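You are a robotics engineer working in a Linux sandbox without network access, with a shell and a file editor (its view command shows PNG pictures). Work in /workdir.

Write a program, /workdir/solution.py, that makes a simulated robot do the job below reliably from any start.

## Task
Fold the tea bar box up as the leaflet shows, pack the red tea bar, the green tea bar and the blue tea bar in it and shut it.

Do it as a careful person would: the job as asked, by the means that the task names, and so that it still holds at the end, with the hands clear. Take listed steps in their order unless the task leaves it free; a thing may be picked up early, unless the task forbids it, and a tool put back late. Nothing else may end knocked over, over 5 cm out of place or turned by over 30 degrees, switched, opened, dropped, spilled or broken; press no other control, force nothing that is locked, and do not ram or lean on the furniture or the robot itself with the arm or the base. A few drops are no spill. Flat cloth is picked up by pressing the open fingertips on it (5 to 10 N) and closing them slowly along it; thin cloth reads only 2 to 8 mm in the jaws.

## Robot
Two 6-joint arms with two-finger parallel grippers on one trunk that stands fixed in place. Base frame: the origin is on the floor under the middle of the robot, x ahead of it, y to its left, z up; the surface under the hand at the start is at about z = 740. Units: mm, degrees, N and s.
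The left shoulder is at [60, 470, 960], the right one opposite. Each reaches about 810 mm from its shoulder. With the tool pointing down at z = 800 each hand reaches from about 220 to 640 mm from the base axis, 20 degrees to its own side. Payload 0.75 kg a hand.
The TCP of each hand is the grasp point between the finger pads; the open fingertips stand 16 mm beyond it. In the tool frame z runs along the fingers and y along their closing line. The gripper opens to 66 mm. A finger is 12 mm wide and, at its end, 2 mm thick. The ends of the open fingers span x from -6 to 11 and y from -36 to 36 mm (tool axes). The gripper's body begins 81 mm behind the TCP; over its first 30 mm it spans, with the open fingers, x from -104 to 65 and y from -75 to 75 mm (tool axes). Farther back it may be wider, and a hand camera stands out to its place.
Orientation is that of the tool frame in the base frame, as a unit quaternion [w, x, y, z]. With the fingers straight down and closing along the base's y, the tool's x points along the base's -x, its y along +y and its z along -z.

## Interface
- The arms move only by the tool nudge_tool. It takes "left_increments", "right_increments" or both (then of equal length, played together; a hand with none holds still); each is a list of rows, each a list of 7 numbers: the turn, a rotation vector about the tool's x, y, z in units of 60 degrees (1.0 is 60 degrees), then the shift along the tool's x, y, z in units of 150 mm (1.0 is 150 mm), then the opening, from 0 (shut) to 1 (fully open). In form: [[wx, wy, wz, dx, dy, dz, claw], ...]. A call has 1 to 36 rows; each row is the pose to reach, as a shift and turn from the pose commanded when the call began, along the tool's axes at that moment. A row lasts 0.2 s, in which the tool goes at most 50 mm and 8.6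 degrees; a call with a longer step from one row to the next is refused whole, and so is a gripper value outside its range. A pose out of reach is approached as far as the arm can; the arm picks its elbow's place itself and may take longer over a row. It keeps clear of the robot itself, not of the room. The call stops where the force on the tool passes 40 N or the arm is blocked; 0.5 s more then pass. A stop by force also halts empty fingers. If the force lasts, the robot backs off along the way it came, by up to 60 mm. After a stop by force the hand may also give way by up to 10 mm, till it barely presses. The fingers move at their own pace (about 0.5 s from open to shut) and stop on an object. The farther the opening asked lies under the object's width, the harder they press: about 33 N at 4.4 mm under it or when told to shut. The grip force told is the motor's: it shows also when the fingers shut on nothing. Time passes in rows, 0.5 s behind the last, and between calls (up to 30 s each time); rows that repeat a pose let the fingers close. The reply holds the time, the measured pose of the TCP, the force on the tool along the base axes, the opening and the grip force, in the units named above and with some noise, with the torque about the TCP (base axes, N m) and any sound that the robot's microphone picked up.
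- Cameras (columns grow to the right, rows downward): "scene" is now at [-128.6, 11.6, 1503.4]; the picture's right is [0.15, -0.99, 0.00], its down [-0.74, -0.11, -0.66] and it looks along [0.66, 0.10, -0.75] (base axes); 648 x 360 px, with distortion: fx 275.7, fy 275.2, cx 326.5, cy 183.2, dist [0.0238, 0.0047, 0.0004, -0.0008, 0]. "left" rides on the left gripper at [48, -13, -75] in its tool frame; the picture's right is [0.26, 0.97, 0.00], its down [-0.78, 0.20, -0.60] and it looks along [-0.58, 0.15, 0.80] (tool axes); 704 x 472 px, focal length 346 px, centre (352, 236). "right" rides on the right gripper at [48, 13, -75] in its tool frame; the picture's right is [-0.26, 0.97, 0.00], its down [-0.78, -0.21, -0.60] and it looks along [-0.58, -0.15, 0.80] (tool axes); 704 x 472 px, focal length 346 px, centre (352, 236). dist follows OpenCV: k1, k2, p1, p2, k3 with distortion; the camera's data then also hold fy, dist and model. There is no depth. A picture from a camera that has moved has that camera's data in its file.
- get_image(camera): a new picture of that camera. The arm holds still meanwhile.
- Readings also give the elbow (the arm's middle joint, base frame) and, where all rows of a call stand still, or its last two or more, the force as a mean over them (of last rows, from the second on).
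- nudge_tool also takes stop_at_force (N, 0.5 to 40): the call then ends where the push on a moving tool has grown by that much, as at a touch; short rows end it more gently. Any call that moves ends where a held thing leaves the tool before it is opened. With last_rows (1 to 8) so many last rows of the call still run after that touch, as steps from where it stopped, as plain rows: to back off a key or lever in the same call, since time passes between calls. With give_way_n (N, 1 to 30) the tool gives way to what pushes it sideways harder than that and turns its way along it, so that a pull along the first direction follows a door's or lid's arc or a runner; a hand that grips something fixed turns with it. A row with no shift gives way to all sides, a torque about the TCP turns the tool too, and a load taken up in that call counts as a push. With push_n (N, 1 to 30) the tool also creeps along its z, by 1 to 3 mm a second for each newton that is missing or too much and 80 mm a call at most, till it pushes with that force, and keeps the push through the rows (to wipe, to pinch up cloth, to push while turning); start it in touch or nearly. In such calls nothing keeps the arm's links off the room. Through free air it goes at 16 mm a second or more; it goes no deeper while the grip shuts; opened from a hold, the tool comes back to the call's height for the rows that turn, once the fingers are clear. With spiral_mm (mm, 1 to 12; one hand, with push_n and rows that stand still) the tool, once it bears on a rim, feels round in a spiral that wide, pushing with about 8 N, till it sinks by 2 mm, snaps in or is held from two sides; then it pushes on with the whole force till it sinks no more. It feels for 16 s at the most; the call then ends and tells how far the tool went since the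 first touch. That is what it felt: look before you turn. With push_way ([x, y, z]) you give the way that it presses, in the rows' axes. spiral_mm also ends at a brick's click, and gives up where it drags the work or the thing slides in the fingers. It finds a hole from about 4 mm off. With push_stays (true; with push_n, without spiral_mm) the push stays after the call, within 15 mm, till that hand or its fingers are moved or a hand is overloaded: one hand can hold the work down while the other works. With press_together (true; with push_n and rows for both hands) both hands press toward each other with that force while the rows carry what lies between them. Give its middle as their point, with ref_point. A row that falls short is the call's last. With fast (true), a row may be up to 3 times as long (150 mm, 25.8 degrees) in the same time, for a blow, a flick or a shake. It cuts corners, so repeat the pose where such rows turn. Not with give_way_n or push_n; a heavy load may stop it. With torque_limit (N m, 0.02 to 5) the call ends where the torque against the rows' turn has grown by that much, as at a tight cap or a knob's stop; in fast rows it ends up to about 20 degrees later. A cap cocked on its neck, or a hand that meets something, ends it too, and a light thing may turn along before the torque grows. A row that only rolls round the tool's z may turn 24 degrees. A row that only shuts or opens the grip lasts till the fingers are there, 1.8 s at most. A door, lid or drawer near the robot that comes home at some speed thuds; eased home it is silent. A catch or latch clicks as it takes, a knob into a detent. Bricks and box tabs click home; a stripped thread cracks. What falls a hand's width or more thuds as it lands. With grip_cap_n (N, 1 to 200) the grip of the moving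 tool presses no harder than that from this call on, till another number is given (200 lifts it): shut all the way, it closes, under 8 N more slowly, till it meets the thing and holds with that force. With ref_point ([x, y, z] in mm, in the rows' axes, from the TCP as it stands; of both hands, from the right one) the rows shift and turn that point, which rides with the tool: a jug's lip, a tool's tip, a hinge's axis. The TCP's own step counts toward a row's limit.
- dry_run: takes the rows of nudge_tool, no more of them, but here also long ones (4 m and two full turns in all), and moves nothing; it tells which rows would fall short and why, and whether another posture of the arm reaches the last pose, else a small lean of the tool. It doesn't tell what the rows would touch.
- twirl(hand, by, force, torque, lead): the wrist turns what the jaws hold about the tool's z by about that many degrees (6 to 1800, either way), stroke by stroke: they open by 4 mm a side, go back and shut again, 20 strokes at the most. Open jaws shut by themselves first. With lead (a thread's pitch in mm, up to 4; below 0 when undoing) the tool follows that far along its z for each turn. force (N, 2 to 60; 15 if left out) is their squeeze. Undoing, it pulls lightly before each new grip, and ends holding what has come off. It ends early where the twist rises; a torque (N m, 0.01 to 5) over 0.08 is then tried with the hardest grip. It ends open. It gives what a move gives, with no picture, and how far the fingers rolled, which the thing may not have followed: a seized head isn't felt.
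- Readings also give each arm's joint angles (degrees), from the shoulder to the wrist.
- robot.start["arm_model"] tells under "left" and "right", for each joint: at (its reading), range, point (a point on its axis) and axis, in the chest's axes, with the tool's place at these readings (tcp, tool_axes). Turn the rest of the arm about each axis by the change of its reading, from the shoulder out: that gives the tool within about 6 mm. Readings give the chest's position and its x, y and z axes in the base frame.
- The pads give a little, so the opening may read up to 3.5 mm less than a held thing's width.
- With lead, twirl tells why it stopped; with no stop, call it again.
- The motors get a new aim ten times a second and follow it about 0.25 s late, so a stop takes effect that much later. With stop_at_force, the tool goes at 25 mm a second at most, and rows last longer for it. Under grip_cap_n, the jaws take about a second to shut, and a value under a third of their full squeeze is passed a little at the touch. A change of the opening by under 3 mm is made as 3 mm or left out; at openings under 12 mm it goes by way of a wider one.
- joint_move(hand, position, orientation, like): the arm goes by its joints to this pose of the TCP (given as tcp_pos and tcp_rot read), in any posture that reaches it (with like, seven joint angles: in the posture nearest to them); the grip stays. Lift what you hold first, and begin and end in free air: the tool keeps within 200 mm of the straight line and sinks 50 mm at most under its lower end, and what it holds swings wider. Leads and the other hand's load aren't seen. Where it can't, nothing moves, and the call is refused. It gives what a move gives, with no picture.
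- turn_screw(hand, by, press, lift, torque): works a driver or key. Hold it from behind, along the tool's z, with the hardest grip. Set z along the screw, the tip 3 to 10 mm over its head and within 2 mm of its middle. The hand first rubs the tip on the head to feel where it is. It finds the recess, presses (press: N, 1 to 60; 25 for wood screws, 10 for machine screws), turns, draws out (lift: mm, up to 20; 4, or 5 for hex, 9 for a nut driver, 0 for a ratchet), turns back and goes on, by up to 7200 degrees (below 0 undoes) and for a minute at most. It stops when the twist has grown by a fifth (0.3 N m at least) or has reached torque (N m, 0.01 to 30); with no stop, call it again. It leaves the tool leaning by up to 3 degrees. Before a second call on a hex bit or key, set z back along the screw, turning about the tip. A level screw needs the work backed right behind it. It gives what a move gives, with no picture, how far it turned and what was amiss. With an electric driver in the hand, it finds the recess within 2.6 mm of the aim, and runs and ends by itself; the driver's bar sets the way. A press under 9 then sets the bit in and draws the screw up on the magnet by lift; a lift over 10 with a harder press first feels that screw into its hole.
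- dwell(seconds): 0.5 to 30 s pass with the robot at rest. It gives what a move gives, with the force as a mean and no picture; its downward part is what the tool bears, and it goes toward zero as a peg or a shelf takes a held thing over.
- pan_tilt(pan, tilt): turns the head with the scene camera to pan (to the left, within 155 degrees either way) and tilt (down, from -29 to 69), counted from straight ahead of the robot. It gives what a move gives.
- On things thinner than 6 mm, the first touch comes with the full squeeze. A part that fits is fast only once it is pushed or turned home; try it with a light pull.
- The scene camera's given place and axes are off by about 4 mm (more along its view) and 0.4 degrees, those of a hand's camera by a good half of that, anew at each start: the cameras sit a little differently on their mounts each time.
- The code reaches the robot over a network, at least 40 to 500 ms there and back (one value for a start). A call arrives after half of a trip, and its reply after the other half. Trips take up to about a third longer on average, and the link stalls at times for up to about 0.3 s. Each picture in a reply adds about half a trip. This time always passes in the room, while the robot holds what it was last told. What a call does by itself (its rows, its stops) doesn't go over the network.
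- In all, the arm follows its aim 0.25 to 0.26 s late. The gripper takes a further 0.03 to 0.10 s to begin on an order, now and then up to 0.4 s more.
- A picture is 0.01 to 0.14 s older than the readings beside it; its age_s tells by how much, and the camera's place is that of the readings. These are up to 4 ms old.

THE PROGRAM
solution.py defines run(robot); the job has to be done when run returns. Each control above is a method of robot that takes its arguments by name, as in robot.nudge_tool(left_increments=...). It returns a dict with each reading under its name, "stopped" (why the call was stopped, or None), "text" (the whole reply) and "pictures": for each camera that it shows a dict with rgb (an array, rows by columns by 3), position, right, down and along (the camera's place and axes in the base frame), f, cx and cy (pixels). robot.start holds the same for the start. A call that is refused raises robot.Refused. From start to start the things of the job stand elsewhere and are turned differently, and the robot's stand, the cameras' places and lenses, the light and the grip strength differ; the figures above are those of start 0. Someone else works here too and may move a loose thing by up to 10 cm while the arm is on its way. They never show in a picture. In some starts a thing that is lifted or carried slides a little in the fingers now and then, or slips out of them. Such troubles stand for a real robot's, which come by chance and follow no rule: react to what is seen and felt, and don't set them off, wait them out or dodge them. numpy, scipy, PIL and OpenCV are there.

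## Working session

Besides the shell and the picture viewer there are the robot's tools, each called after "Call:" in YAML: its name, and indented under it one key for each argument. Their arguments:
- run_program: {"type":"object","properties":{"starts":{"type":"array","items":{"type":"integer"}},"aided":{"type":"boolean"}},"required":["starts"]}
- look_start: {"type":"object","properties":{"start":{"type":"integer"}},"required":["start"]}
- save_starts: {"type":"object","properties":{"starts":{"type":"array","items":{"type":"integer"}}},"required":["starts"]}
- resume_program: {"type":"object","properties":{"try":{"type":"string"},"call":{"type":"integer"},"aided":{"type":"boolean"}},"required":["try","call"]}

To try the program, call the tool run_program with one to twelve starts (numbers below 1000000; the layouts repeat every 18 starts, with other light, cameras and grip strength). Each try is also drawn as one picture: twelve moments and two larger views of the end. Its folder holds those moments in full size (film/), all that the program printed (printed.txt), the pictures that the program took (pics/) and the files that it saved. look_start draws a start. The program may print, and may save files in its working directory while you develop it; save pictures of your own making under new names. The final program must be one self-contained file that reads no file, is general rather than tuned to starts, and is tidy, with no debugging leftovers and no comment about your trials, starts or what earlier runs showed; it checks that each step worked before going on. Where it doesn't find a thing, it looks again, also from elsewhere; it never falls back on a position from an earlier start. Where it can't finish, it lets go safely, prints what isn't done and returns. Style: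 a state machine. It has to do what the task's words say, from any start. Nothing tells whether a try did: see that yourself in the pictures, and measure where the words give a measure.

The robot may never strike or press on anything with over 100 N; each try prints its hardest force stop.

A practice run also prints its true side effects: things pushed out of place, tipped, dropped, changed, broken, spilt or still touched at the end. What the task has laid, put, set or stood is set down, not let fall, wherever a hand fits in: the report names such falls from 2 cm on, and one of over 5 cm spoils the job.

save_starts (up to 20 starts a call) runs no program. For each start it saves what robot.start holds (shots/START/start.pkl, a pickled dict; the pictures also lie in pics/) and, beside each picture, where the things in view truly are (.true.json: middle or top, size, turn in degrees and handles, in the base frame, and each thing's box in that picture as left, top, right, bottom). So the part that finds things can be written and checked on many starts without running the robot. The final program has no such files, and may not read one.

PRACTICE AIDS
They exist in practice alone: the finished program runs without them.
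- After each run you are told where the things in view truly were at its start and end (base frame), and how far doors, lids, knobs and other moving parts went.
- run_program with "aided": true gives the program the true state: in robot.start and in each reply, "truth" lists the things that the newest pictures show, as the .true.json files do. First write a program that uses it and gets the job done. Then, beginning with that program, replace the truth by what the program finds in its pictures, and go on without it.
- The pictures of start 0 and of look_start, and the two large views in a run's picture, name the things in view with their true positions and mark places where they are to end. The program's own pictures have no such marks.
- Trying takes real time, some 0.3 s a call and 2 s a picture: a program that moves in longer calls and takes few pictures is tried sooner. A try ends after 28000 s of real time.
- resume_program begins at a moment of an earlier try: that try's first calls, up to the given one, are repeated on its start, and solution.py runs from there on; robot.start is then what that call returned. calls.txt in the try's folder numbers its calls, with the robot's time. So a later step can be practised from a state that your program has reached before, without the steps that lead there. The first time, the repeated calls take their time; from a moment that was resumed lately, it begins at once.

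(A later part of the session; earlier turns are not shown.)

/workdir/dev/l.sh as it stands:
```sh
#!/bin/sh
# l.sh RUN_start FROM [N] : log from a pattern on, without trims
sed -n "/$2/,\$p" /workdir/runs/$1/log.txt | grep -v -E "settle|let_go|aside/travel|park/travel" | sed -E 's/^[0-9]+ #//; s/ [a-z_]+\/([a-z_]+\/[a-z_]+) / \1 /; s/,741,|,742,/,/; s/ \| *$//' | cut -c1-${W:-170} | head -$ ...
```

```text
truly, parts that move: tea bar box left side turns from 90 (shut) to 0 (open) degrees: 0 at the start, 0 to 160.2 on the way, 90.1 at the end; tea bar box left front ear turns from 90 (shut) to 0 (open) degrees: -0 at the start, -71.5 to 152.7 on the way, 89.6 at the end; tea bar box left back ear turns from 90 (shut) to 0 (open) degrees: 0 at the start, -76 to 172 on the way, 91.3 at the end; tea bar box front wall turns from 90 (shut) to 0 (open) degrees: -0 at the start, -0 to 90.9 on the way, 89.4 at the end; tea bar box back wall turns from 90 (shut) to 0 (open) degrees: -0 at the start, -0.2 to 90.7 on the way, 51.4 at the end; tea bar box wall top turns from 90 (shut) to 0 (open) degrees: -0 at the start, -0.2 to 97.9 on the way, 81.5 at the end; tea bar box inner wall turns from 90 (shut) to 0 (open) degrees: 0 at the start, 0 to 109.3 on the way, 97.5 at the end; tea bar box left lid wing turns from 90 (shut) to 0 (open) degrees: 0 at the start, 0 to 172 on the way, 89 at the end
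sides: the far side stands at 74 degrees only
sides: the far side stands at 76 degrees only
shut: the lid has not stayed shut
shut: the lid has not stayed shut
shut: the lid has not stayed shut

start 4: the program ran to its end; ended at 410 s after 234 calls; force stops 1, the hardest at 46 N; side effects: none; picture: runs/065_start4/film.png
truly, at the start (base frame, mm): tea bar box middle [404.0, 11.0, 741.0], turned -6.0 degrees; tea bar middle [405.0, -271.0, 749.0], turned 91.0 degrees; tea bar box inside top [405.0, 13.0, 743.0], turned -6.0 degrees; tea bar middle [597.0, -99.0, 749.0], turned -78.0 degrees; tea bar middle [518.0, -218.0, 749.0], turned -51.0 degrees; tea bar box left back ear middle [305.0, 115.0, 741.0], turned to 0.0 degrees (shut 90.0, open 0.0); tea bar box back wall middle [414.0, 105.0, 741.0], turned to -0.0 degrees (shut 90.0, open 0.0); tea bar box left side middle [296.0, 22.0, 741.0], turned to 0.0 degrees (shut 90.0, open 0.0); tea bar box left lid wing middle [325.0, 206.0, 741.0], turned to 0.0 degrees (shut 90.0, open 0.0); tea bar box lid middle [423.0, 193.0, 741.0], turned to -0.0 degrees (shut 90.0, open 0.0); tea bar box left front ear middle [286.0, -75.0, 741.0], turned to -0.0 degrees (shut 90.0, open 0.0); tea bar box front wall middle [395.0, -83.0, 741.0], turned to -0.0 degrees (shut 90.0, open 0.0); tea bar box right back ear middle [522.0, 93.0, 741.0], turned to 0.0 degrees (shut 90.0, open 0.0); tea bar box right side middle [513.0, 0.0, 741.0], turned to 0.0 degrees (shut 90.0, open 0.0); tea bar box right lid wing middle [522.0, 186.0, 741.0], turned to 0.0 degrees (shut 90.0, open 0.0); tea bar box lid flap middle [431.0, 277.0, 741.0], turned to 0.0 degrees (shut 90.0, open 0.0)
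truly, at the end (base frame, mm): tea bar box middle [379.0, 37.0, 742.0], turned 6.0 degrees; tea bar middle [405.0, -271.0, 749.0], turned 91.0 degrees; tea bar box inside top [379.0, 39.0, 743.0], turned 6.0 degrees; tea bar middle [597.0, -99.0, 749.0], turned -78.0 degrees; tea bar middle [521.0, -245.0, 749.0], turned -51.0 degrees; tea bar box lid flap middle [351.0, 303.0, 742.0], turned to 0.0 degrees (shut 90.0, open 0.0); tea bar box left lid wing middle [261.0, 212.0, 742.0], turned to 0.1 degrees (shut 90.0, open 0.0); tea bar box lid middle [360.0, 219.0, 742.0], turned to -0.2 degrees (shut 90.0, open 0.0); tea bar box right lid wing middle [458.0, 232.0, 742.0], turned to 0.1 degrees (shut 90.0, open 0.0); tea bar box inner wall middle [389.0, -56.0, 797.0], turned to 63.9 degrees (shut 90.0, open 0.0); tea bar box back wall middle [369.0, 131.0, 742.0], turned to 0.1 degrees (shut 90.0, open 0.0); tea bar box left back ear middle [310.0, 98.0, 766.0], turned to 91.4 degrees (shut 90.0, open 0.0); tea bar box left front ear middle [327.0, -41.0, 766.0], turned to 82.5 degrees (shut 90.0, open 0.0); tea bar box front wall middle [388.0, -50.0, 757.0], turned to 43.9 degrees (shut 90.0, open 0.0); tea bar box right back ear middle [435.0, 111.0, 767.0], turned to 91.8 degrees (shut 90.0, open 0.0); tea bar box right front ear middle [447.0, -29.0, 767.0], turned to 81.5 degrees (shut 90.0, open 0.0)
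truly, parts that move: tea bar box left back ear turns from 90 (shut) to 0 (open) degrees: 0 at the start, -70.2 to 172 on the way, 91.4 at the end; tea bar box back wall turns from 90 (shut) to 0 (open) degrees: -0 at the start, -0.4 to 4.2 on the way, 0.1 at the end; tea bar box left side turns from 90 (shut) to 0 (open) degrees: 0 at the start, 0 to 159.3 on the way, 85.9 at the end; tea bar box left lid wing turns from 90 (shut) to 0 (open) degrees: 0 at the start, 0 to 0.1 on the way, 0.1 at the end; tea bar box lid turns from 90 (shut) to 0 (open) degrees: -0 at the start, -0.3 to 0.1 on the way, -0.2 at the end; tea bar box left front ear turns from 90 (shut) to 0 (open) degrees: -0 at the start, -70.2 to 155 on the way, 82.5 at the end; tea bar box front wall turns from 90 (shut) to 0 (open) degrees: -0 at the start, -0.1 to 91.9 on the way, 43.9 at the end; tea bar box right back ear turns from 90 (shut) to 0 (open) degrees: 0 at the start, -22.3 to 172 on the way, 91.8 at the end
front_wall: the front wall stands at 37 degrees only
front_wall: the front wall stands at 44 degrees only
While letting go: stopped in row 3 (left hand): the force on the tool passed its limit at 46 N (the readings are from after the stop); the commanded pose is now the measured one
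front_wall: the left hand met something on its way

start 5: the program ran to its end; ended at 911 s after 517 calls; force stops 0; side effects: none; picture: runs/065_start5/film.png
truly, at the start (base frame, mm): tea bar box middle [411.0, 59.0, 741.0], turned 30.0 degrees; tea bar middle [351.0, -287.0, 749.0], turned 29.0 degrees; tea bar box inside top [410.0, 61.0, 743.0], turned 30.0 degrees; tea bar middle [475.0, -225.0, 749.0], turned -150.0 degrees; tea bar middle [623.0, -276.0, 749.0], turned -62.0 degrees; tea bar box left side middle [316.0, 5.0, 741.0], turned to 0.0 degrees (shut 90.0, open 0.0); tea bar box back wall middle [364.0, 141.0, 741.0], turned to -0.0 degrees (shut 90.0, open 0.0); tea bar box left back ear middle [269.0, 86.0, 741.0], turned to 0.0 degrees (shut 90.0, open 0.0); tea bar box front wall middle [457.0, -23.0, 741.0], turned to -0.0 degrees (shut 90.0, open 0.0); tea bar box left front ear middle [364.0, -79.0, 741.0], turned to -0.0 degrees (shut 90.0, open 0.0); tea bar box lid middle [319.0, 218.0, 741.0], turned to -0.0 degrees (shut 90.0, open 0.0); tea bar box wall top middle [470.0, -45.0, 741.0], turned to -0.0 degrees (shut 90.0, open 0.0); tea bar box left lid wing middle [232.0, 171.0, 741.0], turned to 0.0 degrees (shut 90.0, open 0.0); tea bar box right side middle [505.0, 113.0, 741.0], turned to 0.0 degrees (shut 90.0, open 0.0); tea bar box right back ear middle [458.0, 195.0, 741.0], turned to 0.0 degrees (shut 90.0, open 0.0); tea bar box inner wall middle [483.0, -67.0, 741.0], turned to 0.0 degrees (shut 90.0, open 0.0)
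truly, at the end (base frame, mm): tea bar box middle [403.0, -52.0, 741.0], turned -1.0 degrees; tea bar middle [353.0, -56.0, 752.0], turned -92.0 degrees; tea bar box inside top [403.0, -50.0, 743.0], turned -1.0 degrees; tea bar middle [452.0, -63.0, 752.0], turned 88.0 degrees; tea bar middle [401.0, -55.0, 752.0], turned -91.0 degrees; tea bar box wall top middle [402.0, -121.0, 787.0], turned to 80.0 degrees (shut 90.0, open 0.0); tea bar box inner wall middle [402.0, -117.0, 766.0], turned to 98.9 degrees (shut 90.0, open 0.0); tea bar box left side middle [316.0, -50.0, 764.0], turned to 88.8 degrees (shut 90.0, open 0.0); tea bar box lid flap middle [405.0, 3.0, 917.0], turned to 42.2 degrees (shut 90.0, open 0.0); tea bar box left lid wing middle [323.0, 17.0, 841.0], turned to 90.3 degrees (shut 90.0, open 0.0); tea bar box lid middle [405.0, 33.0, 842.0], turned to 51.4 degrees (shut 90.0, open 0.0); tea bar box right side middle [490.0, -54.0, 764.0], turned to 89.9 degrees (shut 90.0, open 0.0); tea bar box right lid wing middle [487.0, 14.0, 841.0], turned to 87.8 degrees (shut 90.0, open 0.0); tea bar box back wall middle [405.0, 34.0, 759.0], turned to 51.4 degrees (shut 90.0, open 0.0)
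truly, parts that move: tea bar box left side turns from 90 (shut) to 0 (open) degrees: 0 at the start, 0 to 146 on the way, 88.8 at the end; tea bar box back wall turns from 90 (shut) to 0 (open) degrees: -0 at the start, -0.1 to 90.6 on the way, 51.4 at the end; tea bar box left back ear turns from 90 (shut) to 0 (open) degrees: 0 at the start, -25.5 to 172 on the way, 91.6 at the end; tea bar box front wall turns from 90 (shut) to 0 (open) degrees: -0 at the start, -0.1 to 91.5 on the way, 89.5 at the end; tea bar box left front ear turns from 90 (shut) to 0 (open) degrees: -0 at the start, -25.6 to 154.5 on the way, 89.6 at the end; tea bar box lid turns from 90 (shut) to 0 (open) degrees: -0 at the start, -2 to 86.9 on the way, 51.4 at the end; tea bar box wall top turns from 90 (shut) to 0 (open) degrees: -0 at the start, -0.1 to 97.3 on the way, 80 at the end; tea bar box left lid wing turns from 90 (shut) to 0 (open) degrees: 0 at the start, 0 to 172 on the way, 90.3 at the end
sliding the blue bar: the right hand did not touch down where it should
shut: the lid has not stayed shut
shut: the lid has not stayed shut
shut: the lid has not stayed shut

start 7: the program ran to its end; ended at 810 s after 477 calls; force stops 0; side effects: none; picture: runs/065_start7/film.png
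truly, at the start (base frame, mm): tea bar box middle [277.0, 56.0, 741.0], turned 9.0 degrees; tea bar middle [394.0, -139.0, 749.0], turned -6.0 degrees; tea bar box inside top [277.0, 58.0, 743.0], turned 9.0 degrees; tea bar middle [454.0, -264.0, 749.0], turned -126.0 degrees; tea bar middle [543.0, -140.0, 749.0], turned -44.0 degrees; tea bar box inner wall middle [300.0, -88.0, 741.0], turned to 0.0 degrees (shut 90.0, open 0.0); tea bar box wall top middle [296.0, -63.0, 741.0], turned to -0.0 degrees (shut 90.0, open 0.0); tea bar box front wall middle [292.0, -37.0, 741.0], turned to -0.0 degrees (shut 90.0, open 0.0); tea bar box right front ear middle [400.0, -22.0, 741.0], turned to -0.0 degrees (shut 90.0, open 0.0); tea bar box right side middle [385.0, 74.0, 741.0], turned to 0.0 degrees (shut 90.0, open 0.0); tea bar box back wall middle [262.0, 149.0, 741.0], turned to -0.0 degrees (shut 90.0, open 0.0); tea bar box right back ear middle [370.0, 166.0, 741.0], turned to 0.0 degrees (shut 90.0, open 0.0); tea bar box lid middle [248.0, 237.0, 741.0], turned to 0.0 degrees (shut 90.0, open 0.0); tea bar box right lid wing middle [345.0, 256.0, 741.0], turned to 0.0 degrees (shut 90.0, open 0.0); tea bar box lid flap middle [234.0, 320.0, 741.0], turned to 0.0 degrees (shut 90.0, open 0.0)
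truly, at the end (base frame, mm): tea bar box middle [388.0, -35.0, 741.0], turned -2.0 degrees; tea bar middle [337.0, -37.0, 752.0], turned -93.0 degrees; tea bar box inside top [388.0, -33.0, 743.0], turned -2.0 degrees; tea bar middle [437.0, -36.0, 752.0], turned 87.0 degrees; tea bar middle [389.0, -38.0, 752.0], turned -93.0 degrees; tea bar box wall top middle [385.0, -103.0, 787.0], turned to 81.7 degrees (shut 90.0, open 0.0); tea bar box front wall middle [385.0, -107.0, 764.0], turned to 89.4 degrees (shut 90.0, open 0.0); tea bar box inner wall middle [385.0, -100.0, 765.0], turned to 97.3 degrees (shut 90.0, open 0.0); tea bar box left side middle [301.0, -31.0, 764.0], turned to 88.9 degrees (shut 90.0, open 0.0); tea bar box left lid wing middle [308.0, 36.0, 841.0], turned to 87.3 degrees (shut 90.0, open 0.0); tea bar box lid middle [392.0, 50.0, 842.0], turned to 51.6 degrees (shut 90.0, open 0.0); tea bar box lid flap middle [390.0, 20.0, 917.0], turned to 40.1 degrees (shut 90.0, open 0.0); tea bar box right side middle [474.0, -39.0, 764.0], turned to 90.1 degrees (shut 90.0, open 0.0); tea bar box back wall middle [392.0, 51.0, 759.0], turned to 51.5 degrees (shut 90.0, open 0.0); leaflet middle [653.0, 244.0, 873.0], turned -77.0 degrees; tea bar box right lid wing middle [473.0, 29.0, 841.0], turned to 89.1 degrees (shut 90.0, open 0.0)
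truly, parts that move: tea bar box inner wall turns from 90 (shut) to 0 (open) degrees: 0 at the start, 0 to 109.2 on the way, 97.3 at the end; tea bar box wall top turns from 90 (shut) to 0 (open) degrees: -0 at the start, -0.1 to 98.5 on the way, 81.7 at the end; tea bar box front wall turns from 90 (shut) to 0 (open) degrees: -0 at the start, -0 to 90.9 on the way, 89.4 at the end; tea bar box right front ear turns from 90 (shut) to 0 (open) degrees: -0 at the start, -33.7 to 154.1 on the way, 89.6 at the end; tea bar box right side turns from 90 (shut) to 0 (open) degrees: 0 at the start, 0 to 158.9 on the way, 90.1 at the end; tea bar box back wall turns from 90 (shut) to 0 (open) degrees: -0 at the start, -0.2 to 90.6 on the way, 51.5 at the end; tea bar box right back ear turns from 90 (shut) to 0 (open) degrees: 0 at the start, -68.4 to 172 on the way, 89.4 at the end; tea bar box lid turns from 90 (shut) to 0 (open) degrees: 0 at the start, -0.1 to 86.6 on the way, 51.6 at the end
sides: the far side stands at 75 degrees only
shut: the lid has not stayed shut
shut: the lid has not stayed shut
shut: the lid has not stayed shut

start 8: the program ran to its end; ended at 879 s after 523 calls; force stops 0; side effects: none; picture: runs/065_start8/film.png
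truly, at the start (base frame, mm): tea bar box middle [472.0, 231.0, 741.0], turned 12.0 degrees; tea bar middle [298.0, -79.0, 749.0], turned 153.0 degrees; tea bar box inside top [472.0, 233.0, 743.0], turned 12.0 degrees; tea bar middle [396.0, -75.0, 749.0], turned 69.0 degrees; tea bar middle [509.0, -235.0, 749.0], turned -148.0 degrees; tea bar box left front ear middle [385.0, 114.0, 741.0], turned to -0.0 degrees (shut 90.0, open 0.0); tea bar box left side middle [365.0, 209.0, 741.0], turned to 0.0 degrees (shut 90.0, open 0.0); tea bar box inner wall middle [502.0, 89.0, 741.0], turned to 0.0 degrees (shut 90.0, open 0.0); tea bar box wall top middle [497.0, 114.0, 741.0], turned to -0.0 degrees (shut 90.0, open 0.0); tea bar box left back ear middle [346.0, 301.0, 741.0], turned to 0.0 degrees (shut 90.0, open 0.0); tea bar box front wall middle [491.0, 139.0, 741.0], turned to -0.0 degrees (shut 90.0, open 0.0); tea bar box back wall middle [453.0, 324.0, 741.0], turned to -0.0 degrees (shut 90.0, open 0.0); tea bar box left lid wing middle [337.0, 393.0, 741.0], turned to 0.0 degrees (shut 90.0, open 0.0); tea bar box right side middle [579.0, 254.0, 741.0], turned to 0.0 degrees (shut 90.0, open 0.0); tea bar box right front ear middle [598.0, 159.0, 741.0], turned to -0.0 degrees (shut 90.0, open 0.0); tea bar box lid middle [434.0, 411.0, 741.0], turned to 0.0 degrees (shut 90.0, open 0.0)
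truly, at the end (base frame, mm): tea bar box middle [386.0, -13.0, 741.0], turned 0.0 degrees; tea bar middle [336.0, -15.0, 752.0], turned 91.0 degrees; tea bar box inside top [386.0, -11.0, 743.0], turned 0.0 degrees; tea bar middle [437.0, -21.0, 752.0], turned -89.0 degrees; tea bar middle [385.0, -21.0, 752.0], turned 91.0 degrees; tea bar box wall top middle [387.0, -82.0, 787.0], turned to 81.6 degrees (shut 90.0, open 0.0); tea bar box front wall middle [387.0, -85.0, 764.0], turned to 89.4 degrees (shut 90.0, open 0.0); tea bar box inner wall middle [387.0, -78.0, 765.0], turned to 97.4 degrees (shut 90.0, open 0.0); tea bar box left lid wing middle [304.0, 54.0, 841.0], turned to 88.4 degrees (shut 90.0, open 0.0); tea bar box lid middle [386.0, 71.0, 842.0], turned to 51.6 degrees (shut 90.0, open 0.0); tea bar box lid flap middle [386.0, 42.0, 917.0], turned to 40.8 degrees (shut 90.0, open 0.0); tea bar box left side middle [299.0, -13.0, 764.0], turned to 88.9 degrees (shut 90.0, open 0.0); tea bar box back wall middle [386.0, 73.0, 759.0], turned to 51.5 degrees (shut 90.0, open 0.0); tea bar box right lid wing middle [469.0, 55.0, 841.0], turned to 87.8 degrees (shut 90.0, open 0.0); tea bar box right side middle [473.0, -13.0, 764.0], turned to 90.1 degrees (shut 90.0, open 0.0); tea bar box right back ear middle [447.0, 56.0, 764.0], turned to 89.5 degrees (shut 90.0, open 0.0)
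truly, parts that move: tea bar box left front ear turns from 90 (shut) to 0 (open) degrees: -0 at the start, -69.9 to 154.5 on the way, 89.6 at the end; tea bar box left side turns from 90 (shut) to 0 (open) degrees: 0 at the start, 0 to 159.1 on the way, 88.9 at the end; tea bar box inner wall turns from 90 (shut) to 0 (open) degrees: 0 at the start, 0 to 108.8 on the way, 97.4 at the end; tea bar box wall top turns from 90 (shut) to 0 (open) degrees: -0 at the start, -0.1 to 97.6 on the way, 81.6 at the end; tea bar box left back ear turns from 90 (shut) to 0 (open) degrees: 0 at the start, -69.9 to 172 on the way, 87.9 at the end; tea bar box front wall turns from 90 (shut) to 0 (open) degrees: -0 at the start, -0.1 to 91.8 on the way, 89.4 at the end; tea bar box back wall turns from 90 (shut) to 0 (open) degrees: -0 at the start, -0.1 to 90.6 on the way, 51.5 at the end; tea bar box left lid wing turns from 90 (shut) to 0 (open) degrees: 0 at the start, 0 to 172 on the way, 88.4 at the end
sides: the far side stands at 75 degrees only
shut: the lid has not stayed shut
shut: the lid has not stayed shut
shut: the lid has not stayed shut

start 9: the program ran to its end; ended at 919 s after 498 calls; force stops 0; side effects: none; picture: runs/065_start9/film.png
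truly, at the start (base frame, mm): tea bar box middle [405.0, 156.0, 741.0], turned -2.0 degrees; tea bar middle [278.0, -90.0, 749.0], turned 161.0 degrees; tea bar box inside top [405.0, 157.0, 743.0], turned -2.0 degrees; tea bar middle [435.0, -117.0, 749.0], turned -131.0 degrees; tea bar middle [584.0, -169.0, 749.0], turned 65.0 degrees; tea bar box left front ear middle [294.0, 62.0, 741.0], turned to -0.0 degrees (shut 90.0, open 0.0); tea bar box left side middle [296.0, 159.0, 741.0], turned to 0.0 degrees (shut 90.0, open 0.0); tea bar box inner wall middle [401.0, 10.0, 741.0], turned to 0.0 degrees (shut 90.0, open 0.0); tea bar box front wall middle [403.0, 61.0, 741.0], turned to -0.0 degrees (shut 90.0, open 0.0); tea bar box wall top middle [402.0, 36.0, 741.0], turned to -0.0 degrees (shut 90.0, open 0.0); tea bar box left back ear middle [299.0, 252.0, 741.0], turned to 0.0 degrees (shut 90.0, open 0.0); tea bar box back wall middle [408.0, 250.0, 741.0], turned to -0.0 degrees (shut 90.0, open 0.0); tea bar box left lid wing middle [311.0, 344.0, 741.0], turned to 0.0 degrees (shut 90.0, open 0.0); tea bar box right front ear middle [512.0, 56.0, 741.0], turned to -0.0 degrees (shut 90.0, open 0.0); tea bar box right side middle [514.0, 153.0, 741.0], turned to 0.0 degrees (shut 90.0, open 0.0); tea bar box lid middle [410.0, 339.0, 741.0], turned to -0.0 degrees (shut 90.0, open 0.0)
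truly, at the end (base frame, mm): tea bar box middle [402.0, -57.0, 741.0], turned 1.0 degrees; tea bar middle [353.0, -60.0, 752.0], turned 91.0 degrees; tea bar box inside top [402.0, -56.0, 743.0], turned 1.0 degrees; tea bar middle [453.0, -61.0, 752.0], turned 91.0 degrees; tea bar middle [404.0, -58.0, 752.0], turned -89.0 degrees; tea bar box wall top middle [403.0, -126.0, 787.0], turned to 82.3 degrees (shut 90.0, open 0.0); tea bar box inner wall middle [403.0, -122.0, 765.0], turned to 96.7 degrees (shut 90.0, open 0.0); tea bar box left side middle [315.0, -59.0, 764.0], turned to 89.8 degrees (shut 90.0, open 0.0); tea bar box lid flap middle [401.0, -3.0, 916.0], turned to 43.3 degrees (shut 90.0, open 0.0); tea bar box left lid wing middle [319.0, 9.0, 841.0], turned to 90.8 degrees (shut 90.0, open 0.0); tea bar box right side middle [489.0, -56.0, 764.0], turned to 88.9 degrees (shut 90.0, open 0.0); tea bar box lid middle [400.0, 27.0, 842.0], turned to 51.3 degrees (shut 90.0, open 0.0); tea bar box right lid wing middle [482.0, 12.0, 841.0], turned to 90.4 degrees (shut 90.0, open 0.0); tea bar box back wall middle [400.0, 28.0, 759.0], turned to 51.6 degrees (shut 90.0, open 0.0); tea bar box right back ear middle [462.0, 13.0, 764.0], turned to 88.2 degrees (shut 90.0, open 0.0)
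truly, parts that move: tea bar box left front ear turns from 90 (shut) to 0 (open) degrees: -0 at the start, -72 to 153.4 on the way, 89.6 at the end; tea bar box left side turns from 90 (shut) to 0 (open) degrees: 0 at the start, 0 to 160.1 on the way, 89.8 at the end; tea bar box inner wall turns from 90 (shut) to 0 (open) degrees: 0 at the start, 0 to 109.7 on the way, 96.7 at the end; tea bar box front wall turns from 90 (shut) to 0 (open) degrees: -0 at the start, -0 to 91.2 on the way, 89.4 at the end; tea bar box wall top turns from 90 (shut) to 0 (open) degrees: -0 at the start, -0 to 97.7 on the way, 82.3 at the end; tea bar box left back ear turns from 90 (shut) to 0 (open) degrees: 0 at the start, -75.5 to 172 on the way, 92.5 at the end; tea bar box back wall turns from 90 (shut) to 0 (open) degrees: -0 at the start, -0.1 to 90.7 on the way, 51.6 at the end; tea bar box left lid wing turns from 90 (shut) to 0 (open) degrees: 0 at the start, 0 to 172 on the way, 90.8 at the end
sides: the far side stands at 74 degrees only
sides: the far side stands at 77 degrees only
shut: the lid has not stayed shut
shut: the lid has not stayed shut
shut: the lid has not stayed shut

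start 13: the program ran to its end; ended at 976 s after 516 calls; force stops 0; side effects: none; picture: runs/065_start13/film.png
truly, at the start (base frame, mm): tea bar box middle [267.0, 55.0, 741.0], turned 34.0 degrees; tea bar middle [339.0, -284.0, 749.0], turned 172.0 degrees; tea bar box inside top [266.0, 57.0, 743.0], turned 34.0 degrees; tea bar middle [337.0, -198.0, 749.0], turned -144.0 degrees; tea bar middle [488.0, -203.0, 749.0], turned 143.0 degrees; tea bar box right front ear middle [411.0, 35.0, 741.0], turned to -0.0 degrees (shut 90.0, open 0.0); tea bar box right side middle [358.0, 116.0, 741.0], turned to 0.0 degrees (shut 90.0, open 0.0); tea bar box front wall middle [319.0, -23.0, 741.0], turned to -0.0 degrees (shut 90.0, open 0.0); tea bar box wall top middle [334.0, -45.0, 741.0], turned to -0.0 degrees (shut 90.0, open 0.0); tea bar box inner wall middle [348.0, -66.0, 741.0], turned to 0.0 degrees (shut 90.0, open 0.0); tea bar box right back ear middle [306.0, 194.0, 741.0], turned to 0.0 degrees (shut 90.0, open 0.0); tea bar box back wall middle [215.0, 134.0, 741.0], turned to -0.0 degrees (shut 90.0, open 0.0); tea bar box left front ear middle [230.0, -86.0, 741.0], turned to -0.0 degrees (shut 90.0, open 0.0); leaflet middle [616.0, 200.0, 873.0], turned -97.0 degrees; tea bar box right lid wing middle [246.0, 265.0, 741.0], turned to 0.0 degrees (shut 90.0, open 0.0); tea bar box lid middle [165.0, 208.0, 741.0], turned to -0.0 degrees (shut 90.0, open 0.0)
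truly, at the end (base frame, mm): tea bar box middle [369.0, -45.0, 741.0], turned 0.0 degrees; tea bar middle [320.0, -45.0, 752.0], turned 90.0 degrees; tea bar box inside top [369.0, -43.0, 743.0], turned 0.0 degrees; tea bar middle [419.0, -42.0, 752.0], turned 89.0 degrees; tea bar middle [367.0, -47.0, 752.0], turned 90.0 degrees; tea bar box wall top middle [368.0, -113.0, 787.0], turned to 80.8 degrees (shut 90.0, open 0.0); tea bar box inner wall middle [368.0, -110.0, 765.0], turned to 98.1 degrees (shut 90.0, open 0.0); tea bar box left side middle [282.0, -44.0, 764.0], turned to 88.9 degrees (shut 90.0, open 0.0); tea bar box lid flap middle [369.0, 14.0, 918.0], turned to 41.1 degrees (shut 90.0, open 0.0); tea bar box lid middle [369.0, 42.0, 842.0], turned to 50.3 degrees (shut 90.0, open 0.0); tea bar box left lid wing middle [287.0, 25.0, 841.0], turned to 90.4 degrees (shut 90.0, open 0.0); tea bar box right side middle [456.0, -45.0, 764.0], turned to 88.9 degrees (shut 90.0, open 0.0); leaflet middle [625.0, 201.0, 873.0], turned -95.0 degrees; tea bar box back wall middle [369.0, 41.0, 759.0], turned to 51.2 degrees (shut 90.0, open 0.0); tea bar box right lid wing middle [451.0, 24.0, 841.0], turned to 89.2 degrees (shut 90.0, open 0.0); tea bar box right back ear middle [430.0, 24.0, 764.0], turned to 88.0 degrees (shut 90.0, open 0.0)
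truly, parts that move: tea bar box right front ear turns from 90 (shut) to 0 (open) degrees: -0 at the start, -1.3 to 154.3 on the way, 89.6 at the end; tea bar box right side turns from 90 (shut) to 0 (open) degrees: 0 at the start, 0 to 134.7 on the way, 88.9 at the end; tea bar box front wall turns from 90 (shut) to 0 (open) degrees: -0 at the start, -0.1 to 90 on the way, 89.4 at the end; tea bar box wall top turns from 90 (shut) to 0 (open) degrees: -0 at the start, -0.2 to 97.5 on the way, 80.8 at the end; tea bar box inner wall turns from 90 (shut) to 0 (open) degrees: 0 at the start, 0 to 109 on the way, 98.1 at the end; tea bar box right back ear turns from 90 (shut) to 0 (open) degrees: 0 at the start, -1.4 to 172 on the way, 88 at the end; tea bar box back wall turns from 90 (shut) to 0 (open) degrees: -0 at the start, -0.1 to 90.6 on the way, 51.2 at the end; tea bar box left front ear turns from 90 (shut) to 0 (open) degrees: -0 at the start, -72.7 to 155.7 on the way, 89.6 at the end
front_wall: the tabs have not clicked home
shut: the lid has not stayed shut
shut: the right hand can't reach [728. 462. 817.]
shut: the right hand can't reach [729. 461. 817.]

start 17: the program ran to its end; ended at 1141 s after 724 calls; force stops 0; side effects: none; picture: runs/065_start17/film.png
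truly, at the start (base frame, mm): tea bar box middle [327.0, 184.0, 741.0], turned 22.0 degrees; tea bar middle [378.0, -71.0, 749.0], turned 102.0 degrees; tea bar box inside top [326.0, 186.0, 743.0], turned 22.0 degrees; tea bar middle [474.0, -131.0, 749.0], turned 55.0 degrees; tea bar middle [587.0, -91.0, 749.0], turned -147.0 degrees; tea bar box right back ear middle [393.0, 311.0, 741.0], turned to 0.0 degrees (shut 90.0, open 0.0); tea bar box right side middle [428.0, 225.0, 741.0], turned to 0.0 degrees (shut 90.0, open 0.0); tea bar box right lid wing middle [349.0, 393.0, 741.0], turned to 0.0 degrees (shut 90.0, open 0.0); tea bar box inner wall middle [381.0, 49.0, 741.0], turned to -0.0 degrees (shut 90.0, open 0.0); tea bar box left front ear middle [261.0, 54.0, 741.0], turned to -0.0 degrees (shut 90.0, open 0.0); tea bar box wall top middle [371.0, 72.0, 741.0], turned to -0.0 degrees (shut 90.0, open 0.0); tea bar box back wall middle [292.0, 271.0, 741.0], turned to -0.0 degrees (shut 90.0, open 0.0); tea bar box right front ear middle [464.0, 135.0, 741.0], turned to -0.0 degrees (shut 90.0, open 0.0); leaflet middle [699.0, 237.0, 873.0], turned -101.0 degrees; tea bar box front wall middle [362.0, 96.0, 741.0], turned to -0.0 degrees (shut 90.0, open 0.0); tea bar box lid middle [258.0, 354.0, 741.0], turned to -0.0 degrees (shut 90.0, open 0.0)
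truly, at the end (base frame, mm): tea bar box middle [514.0, -290.0, 741.0], turned -1.0 degrees; tea bar middle [460.0, -284.0, 752.0], turned 88.0 degrees; tea bar box inside top [514.0, -289.0, 743.0], turned -1.0 degrees; tea bar middle [577.0, -311.0, 752.0], turned -88.0 degrees; tea bar middle [532.0, -310.0, 752.0], turned 91.0 degrees; tea bar box left side middle [427.0, -288.0, 764.0], turned to 88.7 degrees (shut 90.0, open 0.0); tea bar box left front ear middle [454.0, -357.0, 765.0], turned to 89.6 degrees (shut 90.0, open 0.0); tea bar box wall top middle [513.0, -359.0, 787.0], turned to 80.0 degrees (shut 90.0, open 0.0); tea bar box left back ear middle [454.0, -222.0, 765.0], turned to 92.6 degrees (shut 90.0, open 0.0); tea bar box left lid wing middle [436.0, -137.0, 826.0], turned to 90.0 degrees (shut 90.0, open 0.0); tea bar box inner wall middle [513.0, -355.0, 766.0], turned to 99.0 degrees (shut 90.0, open 0.0); tea bar box front wall middle [513.0, -362.0, 764.0], turned to 89.4 degrees (shut 90.0, open 0.0); tea bar box back wall middle [517.0, -201.0, 756.0], turned to 38.3 degrees (shut 90.0, open 0.0); tea bar box lid middle [518.0, -131.0, 811.0], turned to -0.1 degrees (shut 90.0, open 0.0); tea bar box lid flap middle [519.0, -79.0, 870.0], turned to 51.5 degrees (shut 90.0, open 0.0); tea bar box right back ear middle [578.0, -225.0, 765.0], turned to 92.7 degrees (shut 90.0, open 0.0)
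truly, parts that move: tea bar box right back ear turns from 90 (shut) to 0 (open) degrees: 0 at the start, -73.2 to 172 on the way, 92.7 at the end; tea bar box right side turns from 90 (shut) to 0 (open) degrees: 0 at the start, 0 to 159.3 on the way, 88.5 at the end; tea bar box right lid wing turns from 90 (shut) to 0 (open) degrees: 0 at the start, 0 to 172 on the way, 92 at the end; tea bar box inner wall turns from 90 (shut) to 0 (open) degrees: -0 at the start, -0 to 108.5 on the way, 99 at the end; tea bar box left front ear turns from 90 (shut) to 0 (open) degrees: -0 at the start, -70.4 to 154.5 on the way, 89.6 at the end; tea bar box wall top turns from 90 (shut) to 0 (open) degrees: -0 at the start, -0.2 to 97.6 on the way, 80 at the end; tea bar box back wall turns from 90 (shut) to 0 (open) degrees: -0 at the start, -0.1 to 86.9 on the way, 38.3 at the end; tea bar box right front ear turns from 90 (shut) to 0 (open) degrees: -0 at the start, -34.6 to 152.5 on the way, 89.6 at the end
sides: the far side stands at 73 degrees only
pack: the blue bar is not in the box
pack: the blue bar is not in the box
pack: the green bar is not in the box
```

```bash
cd /workdir; W=200 dev/l.sh 065_start0 "STATE shut" 42 | grep -v "let_go"
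```

```text
445 STATE shut
446 SEE shut [388.5 -44.7   2.4] err[-0.8  2.2  0.5] FW=92 WT=79/81 IW=100/98 BW=38/41 L=9/5 F=54/53 NS=88/89 NFE=87 NBE=93 NWg=102/93 FS=93/90 FFE=87 FBE=92 FWg=97/92
447 tuck_lid/approach R(7,-73,38) e(5,1,6) F(-2,-1,2) w0
449 tuck_lid/approach L(1,251,108) e(-1,-1,0) F(1,0,0) w0
450 shut/tuck_lid L(5,200,100) e(3,-1,2) F(-1,1,0) w0
451 shut/tuck_lid L(7,-22,92) e(5,1,2) F(-2,4,2) w0 | BW=91 L=64 box(389,-49,2,0) 
452 shut/tuck_lid R(5,-86,93) e(3,1,5) F(0,0,-1) w0
453 shut/tuck_lid R(4,-63,67) e(2,1,1) F(-2,-2,1) w0 | BW=85 L=74 F=78 box(390,-42,3,0) bar(340,-46,752,-88,0) bar(437,-39,752,91,0) bar(388,-45,752,92,0) 
454 shut/tuck_lid R(4,-56,66) e(2,1,2) F(-1,-1,2) w0 | FBE=90 box(390,-35,2,0) bar(340,-40,752,-88,0) bar(437,-33,752,91,0) bar(389,-39,752,92,0) 
455 shut/tuck_lid L(6,-27,83) e(3,0,2) F(-2,2,1) w0 R(2,-57,56) e(0,2,-1) F(-1,-1,2) w0 | L=78 
456 shut/tuck_lid L(7,-29,81) e(4,0,6) F(-3,6,4) w0 R(3,-56,55) e(0,2,1) F(-3,-5,4) w0 | F=75 
457 shut/tuck_lid L(8,-33,82) e(5,-3,15) F(-4,9,10) w0 R(4,-57,55) e(2,2,1) F(-4,-8,4) w0 | BW=89 L=75 F=80 
458 shut/tuck_lid R(5,-57,55) e(2,-3,1) F(-7,-12,7) w0 | box(392,-34,2,0) 
459 shut/tuck_lid R(2,-94,59) e(-1,7,1) F(2,1,-2) w0 | L=79 F=54 
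460 shut/press_lid L(6,-32,64) e(4,-1,4) F(-1,2,1) w0 | L=83 
461 shut/press_lid L(7,-35,58) e(4,-2,6) F(-3,4,4) w0 | BW=91 L=85 F=38 bar(343,-39,752,-88,0) 
462 shut/press_lid L(7,-37,56) e(5,-4,11) F(-2,4,6) w0 | F=28 
463 shut/press_lid L(3,-31,62) e(1,2,-1) F(2,-3,-2) w0 | F=41 box(393,-36,2,0) bar(440,-34,752,91,0) 
464 shut/press_lid L(4,27,123) e(2,0,0) F(1,-1,-1) w0 | BW=73 L=59 
468 SEE shut [391.1 -42.    1.9] err[-1.6 -6.4 -0.4] FW=98 WT=79/81 IW=100/98 BW=21/51 L=79/50 F=88/41 NS=89/89 NFE=89 NBE=93 NWg=102/92 FS=94/90 FFE=89 FBE=92/90 FWg=97/92
!! shut: the lid has not stayed shut
472 STATE shut
473 SEE shut [391.8 -37.2   1.9] err[-0.9 -1.6 -0.3] FW=96 WT=79/81 IW=100/98 BW=47/51 L=52/50 F=52/41 NS=89/89 NFE=89 NBE=93 NWg=102/92 FS=94/90 FFE=89 FBE=92 FWg=97/92
474 tuck_lid/approach R(6,-75,32) e(3,-1,0) F(-2,-1,2) w0
477 tuck_lid/approach L(-1,151,146) e(-3,3,-3) F(1,-1,1) w0
479 shut/tuck_lid L(4,98,140) e(1,-1,0) F(-2,2,0) w0
480 shut/tuck_lid L(3,-23,92) e(1,0,2) F(-1,3,2) w0 | BW=85 L=72 box(394,-40,2,0) bar(344,-45,752,-88,0) bar(441,-38,752,91,0) bar(393,-44,752,91,0) 
481 shut/tuck_lid R(1,-85,87) e(-2,2,-1) F(0,0,-2) w0
482 shut/tuck_lid R(1,-59,67) e(-1,4,1) F(-2,-3,2) w0 | L=75 F=70 box(395,-29,1,0) bar(345,-33,752,-90,0) bar(442,-29,752,89,0) bar(393,-33,752,90,0) 
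483 shut/tuck_lid R(2,-54,65) e(0,3,1) F(-2,-2,2) w0 | box(396,-23,1,0) bar(346,-29,752,-90,0) bar(443,-24,752,89,0) bar(394,-29,752,90,0) 
484 shut/tuck_lid L(2,-27,84) e(0,-1,2) F(-2,2,2) w0 R(1,-55,59) e(-2,3,2) F(1,-1,1) w0 | L=78 F=68 
485 shut/tuck_lid L(3,-30,76) e(1,-1,2) F(-1,2,2) w0 R(2,-54,56) e(-1,4,2) F(-3,-2,1) w0 | L=82 F=62 
486 shut/tuck_lid L(3,-33,68) e(1,-2,1) F(-1,2,3) w0 R(2,-54,56) e(-1,4,2) F(-2,-2,2) w0 | BW=87 L=84 F=54 
487 shut/tuck_lid R(2,-50,56) e(0,4,2) F(-3,-3,2) w0
488 shut/tuck_lid R(-1,-100,55) e(-4,1,-3) F(2,2,-2) w0
489 shut/press_lid L(3,-34,63) e(1,-2,3) F(-1,1,4) w0 | L=86 F=46 
490 shut/press_lid L(3,-36,59) e(1,-4,6) F(-2,3,4) w0 | BW=90 F=36 
491 shut/press_lid L(4,-38,57) e(1,-5,11) F(-2,3,6) w0 | F=28 
492 shut/press_lid L(0,-32,64) e(-3,1,1) F(2,-2,-2) w0 | L=84 F=41 
493 shut/press_lid L(1,27,123) e(-1,0,0) F(2,-2,0) w0 | BW=74 L=60 
497 SEE shut [394.3 -31.8   1.4] err[-1.5 -9.4  0.5] FW=99 WT=79/81 IW=100/98 BW=19/51 L=83/51 F=88/41 NS=89/89 NFE=89 NBE=93 NWg=102/92 FS=94/90 FFE=91 FBE=92/90 FWg=97/92
!! shut: the lid has not stayed shut
```

```bash
cd /workdir; for s in 2 3 5 7 8 9 13; do echo "== $s"; grep -E "SEE (flap/check|back_wall/check)" runs/065_start$s/log.txt | grep -oE " (F|BW|L)=[-0-9/]+" | tr -d '\n'; echo; W=160 dev/l.sh 065_start$s "STATE shut" 19 | tail -13 | cut -d' ' -f3- ; done
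```

```text
== 2
 F=50/50 BW=32/37 L=12/5 F=50/50
R(2,-87,88) e(-1,1,0) F(0,0,-2) w0
R(2,-62,67) e(0,1,1) F(-2,-3,2) w0 | BW=85 L=75 F=73 FBE=89 box(382,-49,0,0) bar(329,-47,752,88,0) bar(430,-51,752,-91,0) bar(379,-48,752,89,0
R(2,-55,65) e(0,2,1) F(-2,-1,1) w0 | box(383,-41,0,0) bar(330,-41,752,88,0) bar(431,-44,752,-91,0) bar(380,-42,752,89,0) 
L(2,-26,80) e(0,1,-1) F(-1,4,1) w0 R(2,-57,57) e(0,1,0) F(0,-1,2) w0 | L=79 F=68 
L(3,-28,74) e(0,1,0) F(-2,2,1) w0 R(3,-57,55) e(0,2,1) F(-1,-1,2) w0 | L=82 F=62 
L(3,-30,68) e(0,0,1) F(-2,3,3) w0 R(3,-56,55) e(0,2,1) F(-2,-1,0) w0 | BW=87 L=84 F=51 
R(4,-52,55) e(1,1,1) F(-2,-3,1) w0 | F=54 box(383,-39,0,0) 
R(2,-101,57) e(-1,0,-1) F(2,2,-2) w0 | F=50 bar(330,-38,752,88,0) 
L(3,-32,62) e(1,-1,2) F(-1,2,2) w0 | L=87 F=44 
L(3,-34,58) e(0,-2,5) F(-2,2,4) w0 | BW=89 F=34 
L(3,-36,55) e(1,-3,10) F(-2,6,7) w0 | F=23 
L(1,-32,61) e(-2,0,-2) F(2,-3,-1) w0 | L=84 F=38 
L(3,28,121) e(1,1,-2) F(2,-1,-1) w0 | BW=74 L=60 
== 3
 F=50/50 BW=32/37 L=9/3 F=49/50
R(1,-87,88) e(-1,1,0) F(0,0,-2) w0
R(4,-62,69) e(1,2,3) F(-2,-2,1) w0 | BW=85 L=74 F=75 FBE=92 box(385,-53,2,0) bar(334,-53,752,-88,0) bar(431,-51,752,91,0) bar(385,-55,752,91,0
R(3,-56,66) e(1,1,2) F(-1,-2,2) w0 | FBE=90 box(385,-46,1,0) bar(334,-47,752,-89,0) bar(431,-46,752,91,0) bar(385,-49,752,91,0) 
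L(3,-26,83) e(1,1,1) F(-2,2,2) w0 R(3,-56,58) e(0,2,1) F(1,-1,1) w0 | L=79 F=72 
L(4,-28,75) e(1,1,1) F(-2,3,1) w0 R(3,-56,56) e(1,2,2) F(-1,-2,1) w0 | L=82 F=65 
L(4,-31,68) e(1,0,1) F(-2,2,3) w0 R(3,-56,56) e(1,2,2) F(-2,-1,1) w0 | BW=87 L=85 F=51 
R(3,-51,56) e(0,3,2) F(-2,-2,2) w0 | box(384,-42,1,0) bar(333,-43,752,-89,0) bar(430,-42,752,91,0) bar(384,-45,752,91,0) 
R(4,-100,58) e(1,1,0) F(3,1,-1) w0
L(3,-33,63) e(1,-1,3) F(-3,3,1) w0 | L=87 F=43 
L(4,-35,59) e(1,-3,7) F(-2,2,5) w0 | BW=90 F=35 
L(4,-37,56) e(2,-4,11) F(-4,5,8) w0 | F=21 
L(2,-32,60) e(-1,0,-4) F(2,-1,-1) w0 | F=38 
L(2,28,120) e(0,0,-4) F(3,-2,-0) w0 | BW=75 L=60 
== 5
 F=49/54 BW=32/41 L=13/0 F=50/54
R(-2,-89,86) e(-4,-1,-2) F(0,0,-2) w0
R(3,-64,67) e(0,0,1) F(-1,-3,2) w0 | BW=85 L=74 F=76 box(391,-49,0,0) 
R(4,-58,67) e(1,-1,3) F(-2,-3,1) w0 | FBE=90 box(392,-43,1,0) bar(342,-46,752,-90,0) bar(441,-50,752,90,0) bar(390,-44,752,-90,0) 
L(4,-24,81) e(1,3,0) F(-1,3,0) w0 R(5,-60,58) e(2,-1,1) F(-1,0,2) w0 | L=78 
L(4,-27,74) e(2,2,0) F(-3,2,1) w0 R(6,-61,55) e(3,-3,1) F(-2,-2,2) w0 | L=81 F=68 
L(4,-29,68) e(2,2,1) F(-1,2,1) w0 R(6,-61,55) e(4,-2,1) F(-2,-1,1) w0 | L=84 F=56 
R(5,-56,55) e(3,-2,1) F(-2,-3,1) w0 | F=59 box(392,-40,0,0) bar(342,-43,752,-91,0) 
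R(4,-107,52) e(1,-5,-6) F(2,1,-1) w0 | BW=86 F=55 
L(4,-31,62) e(1,1,2) F(-2,1,2) w0 | L=86 F=49 
L(4,-33,58) e(2,0,5) F(-2,2,3) w0 | BW=89 F=40 
L(5,-35,54) e(2,-2,9) F(-2,5,6) w0 | F=26 
L(3,-31,60) e(0,1,-3) F(1,-1,-1) w0 | F=42 
L(4,27,120) e(2,0,-3) F(2,-2,-1) w0 | BW=74 L=60 
== 7
 F=54/51 BW=38/40 L=9/6 F=52/51
R(1,-85,86) e(-1,2,-2) F(0,0,-2) w0
R(3,-60,68) e(0,3,2) F(-2,-3,2) w0 | BW=85 L=74 F=77 FBE=90 box(379,-52,0,0) bar(329,-51,752,-90,0) bar(428,-47,752,90,0) bar(381,-51,752,-90,
R(4,-55,67) e(1,2,3) F(-2,-2,1) w0 | box(380,-46,1,0) bar(329,-46,752,-90,0) bar(429,-42,752,90,0) bar(381,-46,752,-90,0) 
L(4,-27,83) e(1,0,2) F(-3,3,2) w0 R(4,-58,58) e(1,0,1) F(1,-1,1) w0 | L=78 F=73 
L(4,-29,77) e(1,0,2) F(-2,3,1) w0 R(5,-58,55) e(3,0,1) F(-2,-2,0) w0 | L=81 F=68 
L(4,-31,71) e(1,0,4) F(-2,2,1) w0 R(6,-58,55) e(3,1,1) F(-3,-1,1) w0 | BW=86 L=84 F=58 
R(4,-52,56) e(2,1,2) F(-2,-4,2) w0 | box(379,-42,0,0) bar(328,-42,752,-90,0) bar(428,-38,752,90,0) bar(380,-42,752,-90,0) 
R(2,-102,57) e(0,0,-1) F(1,1,-2) w0 | F=52 
L(4,-33,65) e(2,-1,5) F(-2,2,2) w0 | L=86 F=48 
L(4,-35,59) e(1,-3,7) F(-2,2,3) w0 | BW=90 F=37 
L(4,-36,57) e(2,-4,12) F(-2,5,7) w0 | F=27 
L(2,-33,63) e(-1,0,0) F(2,-2,-2) w0 | L=84 F=40 
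L(3,27,123) e(0,0,0) F(2,-2,-1) w0 | BW=75 L=60 
== 8
 F=52/54 BW=38/42 L=13/8 F=52/54
R(4,-90,88) e(1,-3,0) F(0,0,-1) w0
R(3,-64,67) e(1,-1,1) F(-1,-2,2) w0 | BW=85 L=76 F=73 FBE=90 box(381,-45,1,0) bar(331,-42,752,92,0) bar(432,-45,752,-88,0) bar(380,-47,752,92,
R(3,-57,65) e(1,0,1) F(-2,-3,2) w0 | box(381,-37,1,0) bar(331,-36,752,92,0) bar(432,-39,752,-88,0) bar(380,-41,752,92,0) 
L(4,-26,80) e(2,0,-1) F(-2,3,2) w0 R(3,-58,56) e(1,0,0) F(0,-1,1) w0 | L=79 
L(5,-29,78) e(2,0,4) F(-2,5,4) w0 R(4,-58,54) e(1,0,0) F(-3,-3,2) w0 | F=71 
L(6,-32,78) e(4,-1,11) F(-5,9,10) w0 R(5,-59,54) e(2,-1,0) F(-3,-6,4) w0 | BW=87 box(383,-37,1,0) 
R(5,-59,54) e(2,-6,0) F(-7,-11,9) w0
R(4,-104,60) e(2,-3,2) F(2,0,-1) w0 | L=82 F=55 
L(5,-32,64) e(2,-1,4) F(-1,1,2) w0 | L=86 F=50 
L(5,-34,59) e(2,-2,6) F(-2,2,4) w0 | BW=89 F=38 
L(5,-35,56) e(2,-3,10) F(-3,5,7) w0 | BW=91 F=27 
L(2,-30,62) e(-1,2,-1) F(1,-1,0) w0 | F=42 
L(5,30,123) e(3,3,0) F(2,-2,-1) w0 | BW=72 L=59 NBE=88 
== 9
 F=51/52 BW=34/41 L=9/0 F=49/52
R(0,-86,85) e(-2,1,-3) F(-1,0,-1) w0
R(0,-62,66) e(-2,1,0) F(-3,-4,2) w0 | F=89 
R(0,-57,63) e(-2,0,-1) F(-2,-4,0) w0 | F=97 
L(6,-25,87) e(4,1,6) F(-1,4,4) w0 R(0,-59,55) e(-2,0,-2) F(-2,-3,0) w0 | L=67 
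L(8,-28,83) e(5,0,9) F(-2,5,6) w0 R(1,-61,50) e(-1,-3,-4) F(-2,-4,-2) w0 | L=68 
L(10,-32,82) e(7,-2,15) F(-2,9,10) w0 R(3,-64,48) e(1,-5,-6) F(-1,-5,0) w0 | box(389,-50,1,0) bar(341,-51,752,91,0) bar(441,-52,752,91,0) bar(
R(4,-63,48) e(2,-9,-6) F(-2,-7,0) w0 | F=100 
R(6,-100,59) e(3,1,1) F(1,1,-2) w0 | BW=88 L=76 F=55 box(390,-53,1,0) bar(342,-54,752,91,0) bar(442,-55,752,91,0) bar(393,-52,752,-89,0) 
L(6,-34,67) e(3,-2,7) F(0,0,2) w0 | BW=89 L=79 
L(5,-34,59) e(2,-2,6) F(-1,1,3) w0 | L=83 
L(5,-36,54) e(2,-3,9) F(-1,3,5) w0 | L=85 F=39 
L(2,-31,60) e(0,1,-3) F(2,-3,-1) w0 | L=83 F=43 
L(2,28,120) e(0,0,-3) F(2,-2,0) w0 | BW=66 L=58 FBE=89 
== 13
 F=52/53 BW=32/41 L=12/1 F=53/53
R(0,-86,85) e(-3,1,-3) F(0,0,-2) w0
R(1,-63,68) e(-2,1,2) F(-2,-2,2) w0 | BW=85 L=73 F=78 FBE=90 box(364,-52,0,0) bar(316,-51,752,89,0) bar(414,-48,752,89,0) bar(363,-52,752,90,0
R(3,-56,65) e(1,2,1) F(-2,-3,2) w0 | box(366,-44,0,0) bar(317,-44,752,90,0) bar(416,-41,752,89,0) bar(364,-46,752,90,0) 
L(6,-25,82) e(3,2,1) F(-1,2,3) w0 R(1,-57,57) e(-2,2,0) F(0,0,1) w0 | L=78 F=75 
L(6,-26,77) e(3,3,3) F(-2,4,2) w0 R(1,-56,54) e(-2,2,0) F(-2,-4,3) w0 | L=80 F=72 box(366,-42,0,0) 
L(7,-29,77) e(4,1,10) F(-5,9,10) w0 R(2,-57,54) e(-1,1,0) F(-3,-6,3) w0 | BW=88 L=77 F=75 
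R(3,-57,54) e(0,-3,0) F(-7,-12,10) w0 | box(368,-43,-1,0) 
R(-1,-98,57) e(-3,3,-1) F(2,1,0) w0 | L=80 F=53 
L(5,-30,62) e(2,1,2) F(-1,3,2) w0 | L=84 F=52 
L(5,-32,58) e(2,1,5) F(-3,5,4) w0 | BW=91 F=40 
L(6,-34,55) e(4,-2,10) F(-3,4,8) w0 | L=86 F=27 box(369,-45,0,0) bar(320,-46,752,90,0) bar(419,-42,752,89,0) bar(367,-47,752,90,0) 
L(5,-31,63) e(2,1,-1) F(2,-2,-1) w0 | L=83 F=41 
L(3,27,120) e(0,0,-3) F(3,-2,0) w0 | BW=73 L=59 FBE=88 
```

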